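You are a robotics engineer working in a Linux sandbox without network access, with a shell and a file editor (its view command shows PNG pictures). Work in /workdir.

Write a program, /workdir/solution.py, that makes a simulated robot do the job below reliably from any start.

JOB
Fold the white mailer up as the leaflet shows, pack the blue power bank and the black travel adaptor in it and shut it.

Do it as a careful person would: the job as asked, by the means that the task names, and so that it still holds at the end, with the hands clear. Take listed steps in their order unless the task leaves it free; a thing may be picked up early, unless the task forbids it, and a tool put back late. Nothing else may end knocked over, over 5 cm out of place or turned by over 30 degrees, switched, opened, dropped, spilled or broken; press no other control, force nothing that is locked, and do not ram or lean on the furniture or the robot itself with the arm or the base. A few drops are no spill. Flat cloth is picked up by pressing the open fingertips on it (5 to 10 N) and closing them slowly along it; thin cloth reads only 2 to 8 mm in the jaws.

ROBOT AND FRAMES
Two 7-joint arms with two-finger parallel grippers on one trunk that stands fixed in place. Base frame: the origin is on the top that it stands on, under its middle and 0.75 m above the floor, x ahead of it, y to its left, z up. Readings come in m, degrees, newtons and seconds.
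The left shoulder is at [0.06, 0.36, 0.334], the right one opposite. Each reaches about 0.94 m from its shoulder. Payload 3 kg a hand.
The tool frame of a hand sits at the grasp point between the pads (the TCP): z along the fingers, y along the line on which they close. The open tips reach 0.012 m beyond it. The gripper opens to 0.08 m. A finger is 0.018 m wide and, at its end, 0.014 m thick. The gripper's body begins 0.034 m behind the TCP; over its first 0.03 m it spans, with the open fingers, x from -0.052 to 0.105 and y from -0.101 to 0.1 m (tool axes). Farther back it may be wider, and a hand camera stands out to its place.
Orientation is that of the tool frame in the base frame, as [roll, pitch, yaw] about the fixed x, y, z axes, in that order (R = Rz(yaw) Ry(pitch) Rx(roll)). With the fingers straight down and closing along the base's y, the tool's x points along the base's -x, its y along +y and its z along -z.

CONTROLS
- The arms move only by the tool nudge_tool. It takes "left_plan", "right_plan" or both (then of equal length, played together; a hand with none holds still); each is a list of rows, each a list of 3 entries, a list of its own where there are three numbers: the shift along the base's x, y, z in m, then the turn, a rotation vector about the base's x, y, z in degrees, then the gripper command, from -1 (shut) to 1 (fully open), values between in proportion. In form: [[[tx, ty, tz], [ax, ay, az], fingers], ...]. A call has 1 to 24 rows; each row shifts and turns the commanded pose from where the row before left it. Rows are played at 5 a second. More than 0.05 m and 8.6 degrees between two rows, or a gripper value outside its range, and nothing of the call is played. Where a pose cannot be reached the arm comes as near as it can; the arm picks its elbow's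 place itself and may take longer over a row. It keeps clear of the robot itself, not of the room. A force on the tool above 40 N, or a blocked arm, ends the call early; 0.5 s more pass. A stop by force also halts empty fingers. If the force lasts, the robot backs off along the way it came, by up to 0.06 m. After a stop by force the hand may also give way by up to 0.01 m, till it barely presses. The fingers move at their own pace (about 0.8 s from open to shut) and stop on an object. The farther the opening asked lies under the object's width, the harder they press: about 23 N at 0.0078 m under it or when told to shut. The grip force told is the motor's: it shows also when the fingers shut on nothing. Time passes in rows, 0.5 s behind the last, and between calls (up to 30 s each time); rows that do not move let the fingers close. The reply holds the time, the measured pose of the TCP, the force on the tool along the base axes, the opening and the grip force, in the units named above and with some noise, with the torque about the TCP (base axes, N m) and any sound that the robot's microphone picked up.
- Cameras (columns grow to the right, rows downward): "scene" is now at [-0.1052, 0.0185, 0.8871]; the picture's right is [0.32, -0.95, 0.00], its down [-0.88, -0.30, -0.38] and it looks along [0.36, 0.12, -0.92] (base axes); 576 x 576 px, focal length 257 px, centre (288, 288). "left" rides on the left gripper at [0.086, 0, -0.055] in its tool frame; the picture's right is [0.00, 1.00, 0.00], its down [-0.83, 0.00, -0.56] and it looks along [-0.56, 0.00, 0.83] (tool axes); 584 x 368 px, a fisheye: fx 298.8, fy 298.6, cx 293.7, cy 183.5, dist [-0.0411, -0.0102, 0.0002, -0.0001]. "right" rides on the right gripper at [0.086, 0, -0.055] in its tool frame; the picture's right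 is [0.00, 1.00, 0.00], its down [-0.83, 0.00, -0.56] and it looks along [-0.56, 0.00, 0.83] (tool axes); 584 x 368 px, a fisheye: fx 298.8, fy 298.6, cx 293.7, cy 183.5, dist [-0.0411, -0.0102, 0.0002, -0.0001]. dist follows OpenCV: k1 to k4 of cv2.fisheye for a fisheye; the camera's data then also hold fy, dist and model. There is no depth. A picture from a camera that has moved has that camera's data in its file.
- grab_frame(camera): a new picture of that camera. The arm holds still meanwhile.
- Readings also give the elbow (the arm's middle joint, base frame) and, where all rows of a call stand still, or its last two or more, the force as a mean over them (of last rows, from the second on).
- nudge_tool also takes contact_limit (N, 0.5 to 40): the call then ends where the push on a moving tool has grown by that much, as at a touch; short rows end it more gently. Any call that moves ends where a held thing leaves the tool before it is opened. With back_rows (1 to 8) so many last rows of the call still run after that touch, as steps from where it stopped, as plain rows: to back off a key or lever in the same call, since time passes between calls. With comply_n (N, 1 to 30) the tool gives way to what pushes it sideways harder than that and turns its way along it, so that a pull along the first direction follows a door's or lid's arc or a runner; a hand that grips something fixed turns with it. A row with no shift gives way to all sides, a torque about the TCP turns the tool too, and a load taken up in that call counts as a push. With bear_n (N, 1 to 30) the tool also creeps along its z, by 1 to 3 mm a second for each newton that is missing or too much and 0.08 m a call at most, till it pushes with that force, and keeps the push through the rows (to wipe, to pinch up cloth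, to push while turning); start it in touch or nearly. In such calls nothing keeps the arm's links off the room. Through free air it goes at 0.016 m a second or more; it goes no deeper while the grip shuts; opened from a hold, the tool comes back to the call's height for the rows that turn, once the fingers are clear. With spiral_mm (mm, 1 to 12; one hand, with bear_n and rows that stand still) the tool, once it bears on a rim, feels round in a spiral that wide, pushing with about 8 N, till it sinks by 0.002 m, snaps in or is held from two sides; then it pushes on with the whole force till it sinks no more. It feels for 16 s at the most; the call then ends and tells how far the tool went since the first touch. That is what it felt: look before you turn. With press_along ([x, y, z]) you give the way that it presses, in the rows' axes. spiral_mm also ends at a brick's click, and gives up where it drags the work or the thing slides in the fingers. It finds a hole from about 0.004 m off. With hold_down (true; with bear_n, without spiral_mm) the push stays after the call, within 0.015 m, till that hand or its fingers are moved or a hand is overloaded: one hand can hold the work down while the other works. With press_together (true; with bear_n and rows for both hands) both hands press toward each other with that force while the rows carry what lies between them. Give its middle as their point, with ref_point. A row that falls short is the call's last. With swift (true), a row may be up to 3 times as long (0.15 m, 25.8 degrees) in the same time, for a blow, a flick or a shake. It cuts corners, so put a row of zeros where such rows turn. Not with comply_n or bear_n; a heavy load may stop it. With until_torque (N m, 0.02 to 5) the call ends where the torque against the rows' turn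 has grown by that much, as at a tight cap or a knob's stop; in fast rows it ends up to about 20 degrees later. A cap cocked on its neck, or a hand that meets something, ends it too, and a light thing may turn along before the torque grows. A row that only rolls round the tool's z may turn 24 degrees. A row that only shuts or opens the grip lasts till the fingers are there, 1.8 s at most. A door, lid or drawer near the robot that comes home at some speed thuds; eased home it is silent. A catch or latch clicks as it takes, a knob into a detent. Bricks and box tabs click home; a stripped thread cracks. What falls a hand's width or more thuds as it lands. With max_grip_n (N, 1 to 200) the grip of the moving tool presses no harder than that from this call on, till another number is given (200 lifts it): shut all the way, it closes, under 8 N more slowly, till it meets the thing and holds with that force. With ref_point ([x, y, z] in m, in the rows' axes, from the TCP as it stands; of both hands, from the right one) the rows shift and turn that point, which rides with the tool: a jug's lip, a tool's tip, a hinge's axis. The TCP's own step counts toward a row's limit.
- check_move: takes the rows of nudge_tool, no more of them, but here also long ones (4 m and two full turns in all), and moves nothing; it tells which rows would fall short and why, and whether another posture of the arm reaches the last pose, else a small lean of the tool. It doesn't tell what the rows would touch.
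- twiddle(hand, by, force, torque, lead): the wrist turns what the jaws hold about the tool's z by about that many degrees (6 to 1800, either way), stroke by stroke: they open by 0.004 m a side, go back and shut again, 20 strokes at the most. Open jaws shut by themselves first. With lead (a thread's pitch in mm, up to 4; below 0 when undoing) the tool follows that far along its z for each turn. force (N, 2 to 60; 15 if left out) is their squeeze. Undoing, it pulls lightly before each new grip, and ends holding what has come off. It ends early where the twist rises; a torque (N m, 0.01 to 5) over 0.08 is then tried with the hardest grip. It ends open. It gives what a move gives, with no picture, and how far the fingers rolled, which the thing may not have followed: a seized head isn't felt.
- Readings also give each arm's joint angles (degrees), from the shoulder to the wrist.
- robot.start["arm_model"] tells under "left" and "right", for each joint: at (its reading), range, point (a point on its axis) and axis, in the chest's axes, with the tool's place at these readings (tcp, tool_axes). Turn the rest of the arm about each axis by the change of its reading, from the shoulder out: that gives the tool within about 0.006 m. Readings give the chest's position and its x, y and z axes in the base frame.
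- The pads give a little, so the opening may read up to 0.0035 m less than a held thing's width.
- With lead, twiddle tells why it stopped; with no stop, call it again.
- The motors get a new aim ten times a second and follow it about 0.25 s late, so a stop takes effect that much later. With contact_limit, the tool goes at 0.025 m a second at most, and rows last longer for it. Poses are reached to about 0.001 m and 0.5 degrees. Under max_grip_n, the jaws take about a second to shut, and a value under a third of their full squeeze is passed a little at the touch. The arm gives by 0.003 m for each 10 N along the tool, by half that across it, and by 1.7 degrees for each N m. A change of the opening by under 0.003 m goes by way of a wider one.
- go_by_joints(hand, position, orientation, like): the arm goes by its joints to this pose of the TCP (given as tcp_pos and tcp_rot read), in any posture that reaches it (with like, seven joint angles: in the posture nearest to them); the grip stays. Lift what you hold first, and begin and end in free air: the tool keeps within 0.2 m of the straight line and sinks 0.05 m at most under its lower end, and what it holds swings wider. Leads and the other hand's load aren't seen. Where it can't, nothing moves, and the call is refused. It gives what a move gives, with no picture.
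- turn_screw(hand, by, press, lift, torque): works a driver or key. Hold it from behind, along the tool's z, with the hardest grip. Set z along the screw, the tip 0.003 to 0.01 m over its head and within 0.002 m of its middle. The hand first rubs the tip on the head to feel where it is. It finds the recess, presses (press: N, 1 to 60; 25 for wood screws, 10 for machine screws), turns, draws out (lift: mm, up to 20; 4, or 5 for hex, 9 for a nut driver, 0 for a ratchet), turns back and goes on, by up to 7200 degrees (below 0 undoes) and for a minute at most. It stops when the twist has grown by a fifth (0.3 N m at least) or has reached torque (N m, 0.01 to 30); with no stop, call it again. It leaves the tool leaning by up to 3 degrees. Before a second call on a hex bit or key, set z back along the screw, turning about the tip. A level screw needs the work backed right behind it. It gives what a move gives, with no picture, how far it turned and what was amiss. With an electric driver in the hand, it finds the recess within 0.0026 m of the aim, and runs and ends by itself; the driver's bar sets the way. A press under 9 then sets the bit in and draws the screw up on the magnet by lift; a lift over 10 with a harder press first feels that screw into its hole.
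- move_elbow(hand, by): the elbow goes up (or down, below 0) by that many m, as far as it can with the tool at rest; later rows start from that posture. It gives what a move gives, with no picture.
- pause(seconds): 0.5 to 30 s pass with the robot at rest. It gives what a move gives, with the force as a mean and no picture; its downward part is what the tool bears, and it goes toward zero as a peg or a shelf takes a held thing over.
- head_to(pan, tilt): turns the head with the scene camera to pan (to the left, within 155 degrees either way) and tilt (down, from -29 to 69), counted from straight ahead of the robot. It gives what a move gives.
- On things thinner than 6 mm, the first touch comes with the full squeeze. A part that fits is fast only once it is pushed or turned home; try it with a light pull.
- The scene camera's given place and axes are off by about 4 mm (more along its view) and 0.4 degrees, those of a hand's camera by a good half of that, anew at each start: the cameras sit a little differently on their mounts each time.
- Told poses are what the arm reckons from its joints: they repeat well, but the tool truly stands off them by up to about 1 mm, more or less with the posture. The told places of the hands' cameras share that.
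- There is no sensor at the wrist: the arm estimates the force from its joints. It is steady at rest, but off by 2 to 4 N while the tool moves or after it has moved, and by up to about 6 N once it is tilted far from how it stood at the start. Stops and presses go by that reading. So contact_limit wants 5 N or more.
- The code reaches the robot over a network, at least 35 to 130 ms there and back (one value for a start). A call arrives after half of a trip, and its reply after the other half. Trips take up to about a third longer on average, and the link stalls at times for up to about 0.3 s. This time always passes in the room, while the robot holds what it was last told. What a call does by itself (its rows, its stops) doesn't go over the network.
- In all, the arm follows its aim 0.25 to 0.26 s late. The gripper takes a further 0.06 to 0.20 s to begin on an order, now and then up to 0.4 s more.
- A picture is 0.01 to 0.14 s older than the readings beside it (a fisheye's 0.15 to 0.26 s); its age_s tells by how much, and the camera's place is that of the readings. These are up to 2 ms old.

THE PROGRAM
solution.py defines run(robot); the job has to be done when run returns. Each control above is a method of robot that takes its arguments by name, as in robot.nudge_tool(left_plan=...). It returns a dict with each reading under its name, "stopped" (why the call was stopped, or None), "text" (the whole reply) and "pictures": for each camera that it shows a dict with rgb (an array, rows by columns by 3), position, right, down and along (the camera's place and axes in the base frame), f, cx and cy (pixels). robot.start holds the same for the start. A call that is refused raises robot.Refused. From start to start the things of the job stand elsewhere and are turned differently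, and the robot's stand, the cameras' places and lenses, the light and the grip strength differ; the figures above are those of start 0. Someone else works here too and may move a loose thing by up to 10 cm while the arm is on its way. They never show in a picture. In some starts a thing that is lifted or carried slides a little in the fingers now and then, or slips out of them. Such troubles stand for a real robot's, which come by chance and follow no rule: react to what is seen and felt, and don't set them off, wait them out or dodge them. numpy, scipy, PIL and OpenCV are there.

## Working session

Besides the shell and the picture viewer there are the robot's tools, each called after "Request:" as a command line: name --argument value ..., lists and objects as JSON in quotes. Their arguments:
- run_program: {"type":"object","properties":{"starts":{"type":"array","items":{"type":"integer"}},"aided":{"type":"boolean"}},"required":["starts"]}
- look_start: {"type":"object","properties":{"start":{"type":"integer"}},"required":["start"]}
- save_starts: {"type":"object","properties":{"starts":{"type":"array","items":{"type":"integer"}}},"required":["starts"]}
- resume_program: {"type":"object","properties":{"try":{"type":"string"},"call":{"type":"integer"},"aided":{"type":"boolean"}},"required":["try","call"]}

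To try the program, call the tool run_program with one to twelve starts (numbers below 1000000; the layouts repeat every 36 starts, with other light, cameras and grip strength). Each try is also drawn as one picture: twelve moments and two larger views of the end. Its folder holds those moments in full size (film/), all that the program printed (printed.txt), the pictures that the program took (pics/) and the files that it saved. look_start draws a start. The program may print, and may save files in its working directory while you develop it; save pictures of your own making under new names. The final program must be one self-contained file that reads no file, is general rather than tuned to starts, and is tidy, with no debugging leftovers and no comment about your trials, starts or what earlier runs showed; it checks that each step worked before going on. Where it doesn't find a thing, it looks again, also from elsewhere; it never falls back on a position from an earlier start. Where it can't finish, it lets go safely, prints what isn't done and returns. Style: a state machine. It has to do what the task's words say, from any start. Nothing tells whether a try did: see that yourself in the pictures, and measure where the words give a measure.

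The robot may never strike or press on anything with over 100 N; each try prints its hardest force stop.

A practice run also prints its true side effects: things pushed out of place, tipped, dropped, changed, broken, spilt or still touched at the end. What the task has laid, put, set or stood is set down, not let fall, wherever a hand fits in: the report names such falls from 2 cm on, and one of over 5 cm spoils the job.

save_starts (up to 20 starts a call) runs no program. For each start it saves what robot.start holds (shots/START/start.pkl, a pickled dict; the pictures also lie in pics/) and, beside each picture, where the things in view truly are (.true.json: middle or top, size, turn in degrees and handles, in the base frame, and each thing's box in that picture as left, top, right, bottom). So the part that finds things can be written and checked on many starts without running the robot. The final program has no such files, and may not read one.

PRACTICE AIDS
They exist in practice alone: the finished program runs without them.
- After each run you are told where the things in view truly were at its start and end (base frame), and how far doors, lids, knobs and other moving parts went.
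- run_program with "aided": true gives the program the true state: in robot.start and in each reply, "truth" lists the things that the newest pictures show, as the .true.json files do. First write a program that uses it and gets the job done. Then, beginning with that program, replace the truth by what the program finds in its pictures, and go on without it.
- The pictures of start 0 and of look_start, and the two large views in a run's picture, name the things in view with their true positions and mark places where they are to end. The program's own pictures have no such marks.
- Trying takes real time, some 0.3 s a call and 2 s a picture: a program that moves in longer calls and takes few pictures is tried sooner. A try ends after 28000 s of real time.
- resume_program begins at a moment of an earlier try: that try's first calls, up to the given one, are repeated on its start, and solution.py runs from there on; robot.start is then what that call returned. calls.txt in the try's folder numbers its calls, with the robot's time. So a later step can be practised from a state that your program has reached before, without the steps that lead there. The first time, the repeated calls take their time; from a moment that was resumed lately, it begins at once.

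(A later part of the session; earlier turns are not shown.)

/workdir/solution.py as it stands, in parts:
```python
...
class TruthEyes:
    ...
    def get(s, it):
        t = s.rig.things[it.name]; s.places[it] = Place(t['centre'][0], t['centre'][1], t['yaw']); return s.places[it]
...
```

```bash
cd /workdir; sed -n '/^def back_wall/,/^def first_lift/p' runs/034_start9/solution.py; sed -n '/^def experiment/,$p' runs/035_start9/solution.py; cat dev/cam.py dev/off.py; python3 - <<'E'
import json,glob,pickle,numpy as np
for s in range(36):
    f=sorted(glob.glob(f'shots/{s}/pics/*scene.true.json'))[0]
    t=json.load(open(f)); t=t if isinstance(t,list) else t['things']
    names={}
    for g in glob.glob(f'shots/{s}/pics/*.true.json'):
        tt=json.load(open(g)); tt=tt if isinstance(tt,list) else tt['things']
        for x in tt: names[x['name']]=x
    def p(n): 
        x=names.get(n); return '   none   ' if not x else '%5.2f,%5.2f,%4.0f'%(x['centre'][0],x['centre'][1],x.get('yaw',0))
    print(s,p('white mailer'),'|',p('blue power bank'),'|',p('black travel adaptor'),'|',p('laundry tray'),'|',p('mailer leaflet'))
E
```

```text
def back_wall(rig):
    box = fine_box(rig); log(box)
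    def pin(box, beta, short=0.0): return Pose(on_lid(box, beta, 0, 0.062, 0.030, 0.082, short), attitude(box.yaw + 90))
    rig.opening.update(left=0.04, right=0.03)
    rig.swing({'right': shifted(pin(box, 0), 0.08 * UP)})
    rig.must({'right': pin(box, 0)}, step=0.02); rig.grip('right', 0)
    box = Place(0.15, 0, -90)
    rig.must({'right': pin(box, 0)}, step=0.01); rig.say('moved', 'r')
    hold = tip_over(box.at(-0.055, -0.038), CARD, attitude(box.yaw + 90))
    rig.swing({'left': shifted(hold, 0.09 * UP)}); rig.say('over', 'lq')
    rig.must({'left': shifted(hold, 0.004 * UP)}, step=0.02)
    rig.must({'left': shifted(hold, -0.007 * UP)}, step=0.002); rig.say('hold')
    last = 0
    for beta in (30, 60, 90, 120, 135, 145, 155):
        ok = rig.move({'right': [pin(box, b, 0.0015 * min(1, b / 30)) for b in np.arange(last + 5, beta + 1, 5)]}, wait=1); last = beta; rig.say('beta %d' % beta)
        if not ok: break
    rig.call('pause', seconds=5); rig.say('held')
    rig.move({'right': [pin(box, b, 0.0005) for b in np.arange(last - 5, 87, -5)]}, wait=2); rig.say('back')
    rig.must({'left': shifted(hold, 0.1 * UP)}, step=0.02); rig.say('up')
    rig.rest('left')
    rig.must({'right': pin(Place(0.305, -0.015, -90), 90)}, step=0.012); rig.say('slid', 'r')
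    rig.grip('right', 0.03); rig.by('right', 0.07 * UP); rig.rest('right'); rig.look(); rig.say('look', '')
def first_lift(flap, top=45, bias=0.003):
def experiment(robot):
    rig = DevRig(robot); box = Place(0.15, 0, -90); rig.opening['left'] = 0.04
    def pin(beta, lam=0, short=0.0005): return Pose(on_lid(box, beta, lam, 0.062, 0.030, 0.082, short), about(heading(box.yaw), lam) @ attitude(box.yaw + 90))
    b0, l0 = 0, 0
    for hold in (3, 3, 20, 60):
        rig.move({'right': [pin(b, l) for b, l in np.linspace((b0, l0), (138, 3), 20)]}, wait=1); rig.say('deep')
        for _ in range(0, hold, 30): rig.call('pause', seconds=min(30, hold))
        rig.say('held %d' % hold, 'r')
        rig.move({'right': [pin(b, l) for b, l in np.linspace((138, 3), (80, 0), 10)]}, wait=1); rig.say('back', 'r')
        rig.grip('right', 0.012); rig.call('pause', seconds=1); rig.say('free', '')
        rig.call('pause', seconds=10); rig.say('free 10 s', '')
        b0, l0 = rig.ang['B'], rig.ang['B'] + rig.ang['L']
        rig.move({'right': pin(b0, l0, 0)}); rig.grip('right', 0)
import numpy as np, json, cv2
def loadpic(path):
    c=json.load(open(path[:-4]+'.json')); c['rgb']=cv2.imread(path)[:,:,::-1].copy(); return c
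def project(c,P):
    d=np.asarray(P,float)-np.array(c['position']); x=d@np.array(c['right']); y=d@np.array(c['down']); z=d@np.array(c['along'])
    if c.get('model')=='fisheye' or 'dist' in c:
        r=np.hypot(x,y)+1e-12; th=np.arctan2(r,z); k=c['dist']; t=th*(1+k[0]*th**2+k[1]*th**4+k[2]*th**6+k[3]*th**8)
        return np.stack([c['f']*t*x/r+c['cx'],c['fy']*t*y/r+c['cy']],-1)
    z=np.where(z>1e-3,z,1e-3); return np.stack([c['f']*x/z+c['cx'],c['f']*y/z+c['cy']],-1)
def ortho(c,ctr,yaw,X,Y,res,z=0.003):
    xs=np.arange(X[0],X[1],res); ys=np.arange(Y[1],Y[0],-res); gx,gy=np.meshgrid(xs,ys); cs,sn=np.cos(np.radians(yaw)),np.sin(np.radians(yaw))
    P=np.stack([ctr[0]+cs*gx-sn*gy,ctr[1]+sn*gx+cs*gy,gx*0+z],-1); uv=project(c,P).astype('f4')
    return cv2.remap(c['rgb'],uv[...,0],uv[...,1],cv2.INTER_CUBIC)
import glob
src=''.join(open(f).read() for f in sorted(glob.glob('/workdir/dev/src/*.py')))
exec(src)
np.set_printoptions(precision=3, suppress=True, linewidth=200)
def rep(hand, pose, other=None):
    q=posture(hand,pose)
    if q is None: return 'none'
    oq=REST_POSTURE[OTHER[hand]] if other is None else posture(OTHER[hand],other)
    own=balls(hand,q)
    return 'q%s self%.0f post%.0f oth%.0f'%(str(np.round(q).astype(int).tolist()).replace(' ',''),1000*gap_between(own[WRIST_BALLS], own[:3*BALLS_EACH]),1000*gap_between(own,POST),1000*gap_between(own,balls(OTHER[hand],oq)) if oq is not None else -999)
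0  0.23, 0.23, 122 |  0.15,-0.18, -51 |  0.31, 0.60, -57 |    none    |    none   
1  0.19,-0.16, 101 |  0.07, 0.13, -94 |  0.22,-0.56,  68 |  0.56,-0.21, -90 |    none   
2  0.27, 0.23, 101 |  0.19,-0.15, 166 |  0.24, 0.61,   1 |    none    |    none   
3  0.17, 0.11, 135 |  0.23, 0.54,  89 |  0.08,-0.22,-169 |  0.56, 0.19, -90 |    none   
4  0.23, 0.31, 110 |  0.16,-0.16,  95 |  0.24, 0.56,  94 |    none    |    none   
5  0.21, 0.02,  59 |  0.21,-0.25, -46 |  0.33, 0.42, -58 |    none    |    none   
6  0.25, 0.21,  69 |  0.15,-0.16,   3 |  0.23, 0.60,-125 |    none    |    none   
7  0.24, 0.20, 108 |  0.26,-0.16, -61 |  0.22, 0.56,-123 |    none    |    none   
8  0.26, 0.17,  76 |  0.24,-0.15,  89 |  0.20, 0.62, -36 |    none    |    none   
9  0.08, 0.15, -91 |  0.26, 0.55,  72 |  0.26,-0.17,  87 |  0.56, 0.19, -90 |  0.59, 0.75, -91
10  0.27, 0.29, 101 |  0.19,-0.15,-120 |  0.18, 0.56, 124 |    none    |    none   
11  0.24, 0.34,  79 |  0.26,-0.10,  96 |  0.16, 0.67, -21 |    none    |    none   
12  0.24, 0.17,  64 |  0.18,-0.21, 107 |  0.25, 0.56, 144 |    none    |    none   
13  0.22, 0.29,  79 |  0.17,-0.20, -56 |  0.23, 0.60, 162 |    none    |    none   
14  0.24, 0.28,  62 |  0.25,-0.15, -15 |  0.14, 0.60, 153 |    none    |    none   
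15  0.23, 0.28,  92 |  0.26,-0.16,  86 |  0.26, 0.61, -52 |    none    |    none   
16  0.27, 0.35, 111 |  0.31,-0.06, 160 |  0.03, 0.70,  41 |    none    |    none   
17  0.18, 0.18,  80 |  0.20,-0.17,  21 |  0.27, 0.54,-163 |    none    |    none   
18  0.09, 0.19,-156 |  0.16,-0.20, 173 |  0.24, 0.54,-151 |    none    |    none   
19  0.09, 0.20, -10 |  0.25,-0.12, -97 |  0.00, 0.64, -72 |    none    |    none   
20  0.22, 0.16,  76 |  0.15,-0.17,-109 |  0.26, 0.58,  -4 |    none    |    none   
21  0.14, 0.17, 121 |  0.15,-0.13,-120 |  0.15, 0.61, -19 |    none    |    none   
22  0.24, 0.20,  77 |  0.15,-0.15,-170 |  0.33, 0.62, -64 |    none    |    none   
23  0.23, 0.24,  88 |  0.15,-0.04,  89 |  0.18, 0.72, -84 |    none    |    none   
24  0.16, 0.19,-140 |  0.12, 0.57,-107 |  0.09,-0.17,-122 |  0.56, 0.19, -90 |    none   
25  0.23, 0.04, 112 |  0.26,-0.37, -80 |  0.26, 0.40, 166 |    none    |    none   
26  0.23, 0.08,  87 |  0.26,-0.28,  77 |  0.31, 0.38, 155 |    none    |    none   
27  0.08, 0.18, -77 |  0.06, 0.62,  69 |  0.15,-0.17, -21 |  0.56, 0.19, -90 |    none   
28  0.23, 0.25,  85 |  0.30,-0.17, -35 |  0.18, 0.55,  74 |    none    |    none   
29  0.26, 0.27,  67 |  0.09,-0.14, 133 |  0.19, 0.66,  60 |    none    |    none   
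30  0.27, 0.33,  79 |  0.22,-0.10,-126 |  0.21, 0.67, -36 |    none    |    none   
31  0.25, 0.26,  96 |  0.08,-0.15, -96 |  0.16, 0.59, 173 |    none    |    none   
32  0.26, 0.37, 103 |  0.29,-0.06, 166 |  0.17, 0.66, -78 |    none    |    none   
33  0.23, 0.14,  66 |  0.16,-0.19,  95 |  0.18, 0.58,  17 |    none    |    none   
34  0.25, 0.21, 116 |  0.18,-0.18,-111 |  0.30, 0.57,  19 |    none    |    none   
35  0.23, 0.30, 103 |  0.15,-0.14,  -8 |  0.17, 0.64,  92 |    none    |    none   
```

```bash
cd /workdir; ls shots/0/pics shots/0; cat shots/0/pics/000_left.json; python3 - <<'E'
import cv2,numpy as np,glob
ims=[cv2.imread(sorted(glob.glob(f'shots/{s}/pics/*scene.png'))[0])[90:480,60:500] for s in (0,1,2,3,5,7,11,16,18,19,24,25)]
for im,s in zip(ims,(0,1,2,3,5,7,11,16,18,19,24,25)): cv2.putText(im,str(s),(5,20),0,0.7,(0,255,255),2)
cv2.imwrite('tmp/m.png',np.vstack([np.hstack(ims[i:i+4]) for i in (0,4,8)]))
E
```

```text
shots/0:
pics
start.pkl

shots/0/pics:
000_left.json
000_left.png
000_left.true.json
000_right.json
000_right.png
000_right.true.json
000_scene.json
000_scene.png
000_scene.true.json
{"position": [0.3289, 0.5245, 0.3709], "right": [0.0005, 1.0, -0.0003], "down": [0.8277, -0.0001, 0.5612], "along": [0.5612, -0.0005, -0.8277], "f": 298.8, "cx": 293.7, "cy": 183.5, "fy": 298.6, "dist": [-0.0411, -0.0102, 0.0002, -0.0001], "model": "fisheye", "age_s": 0.18}
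```

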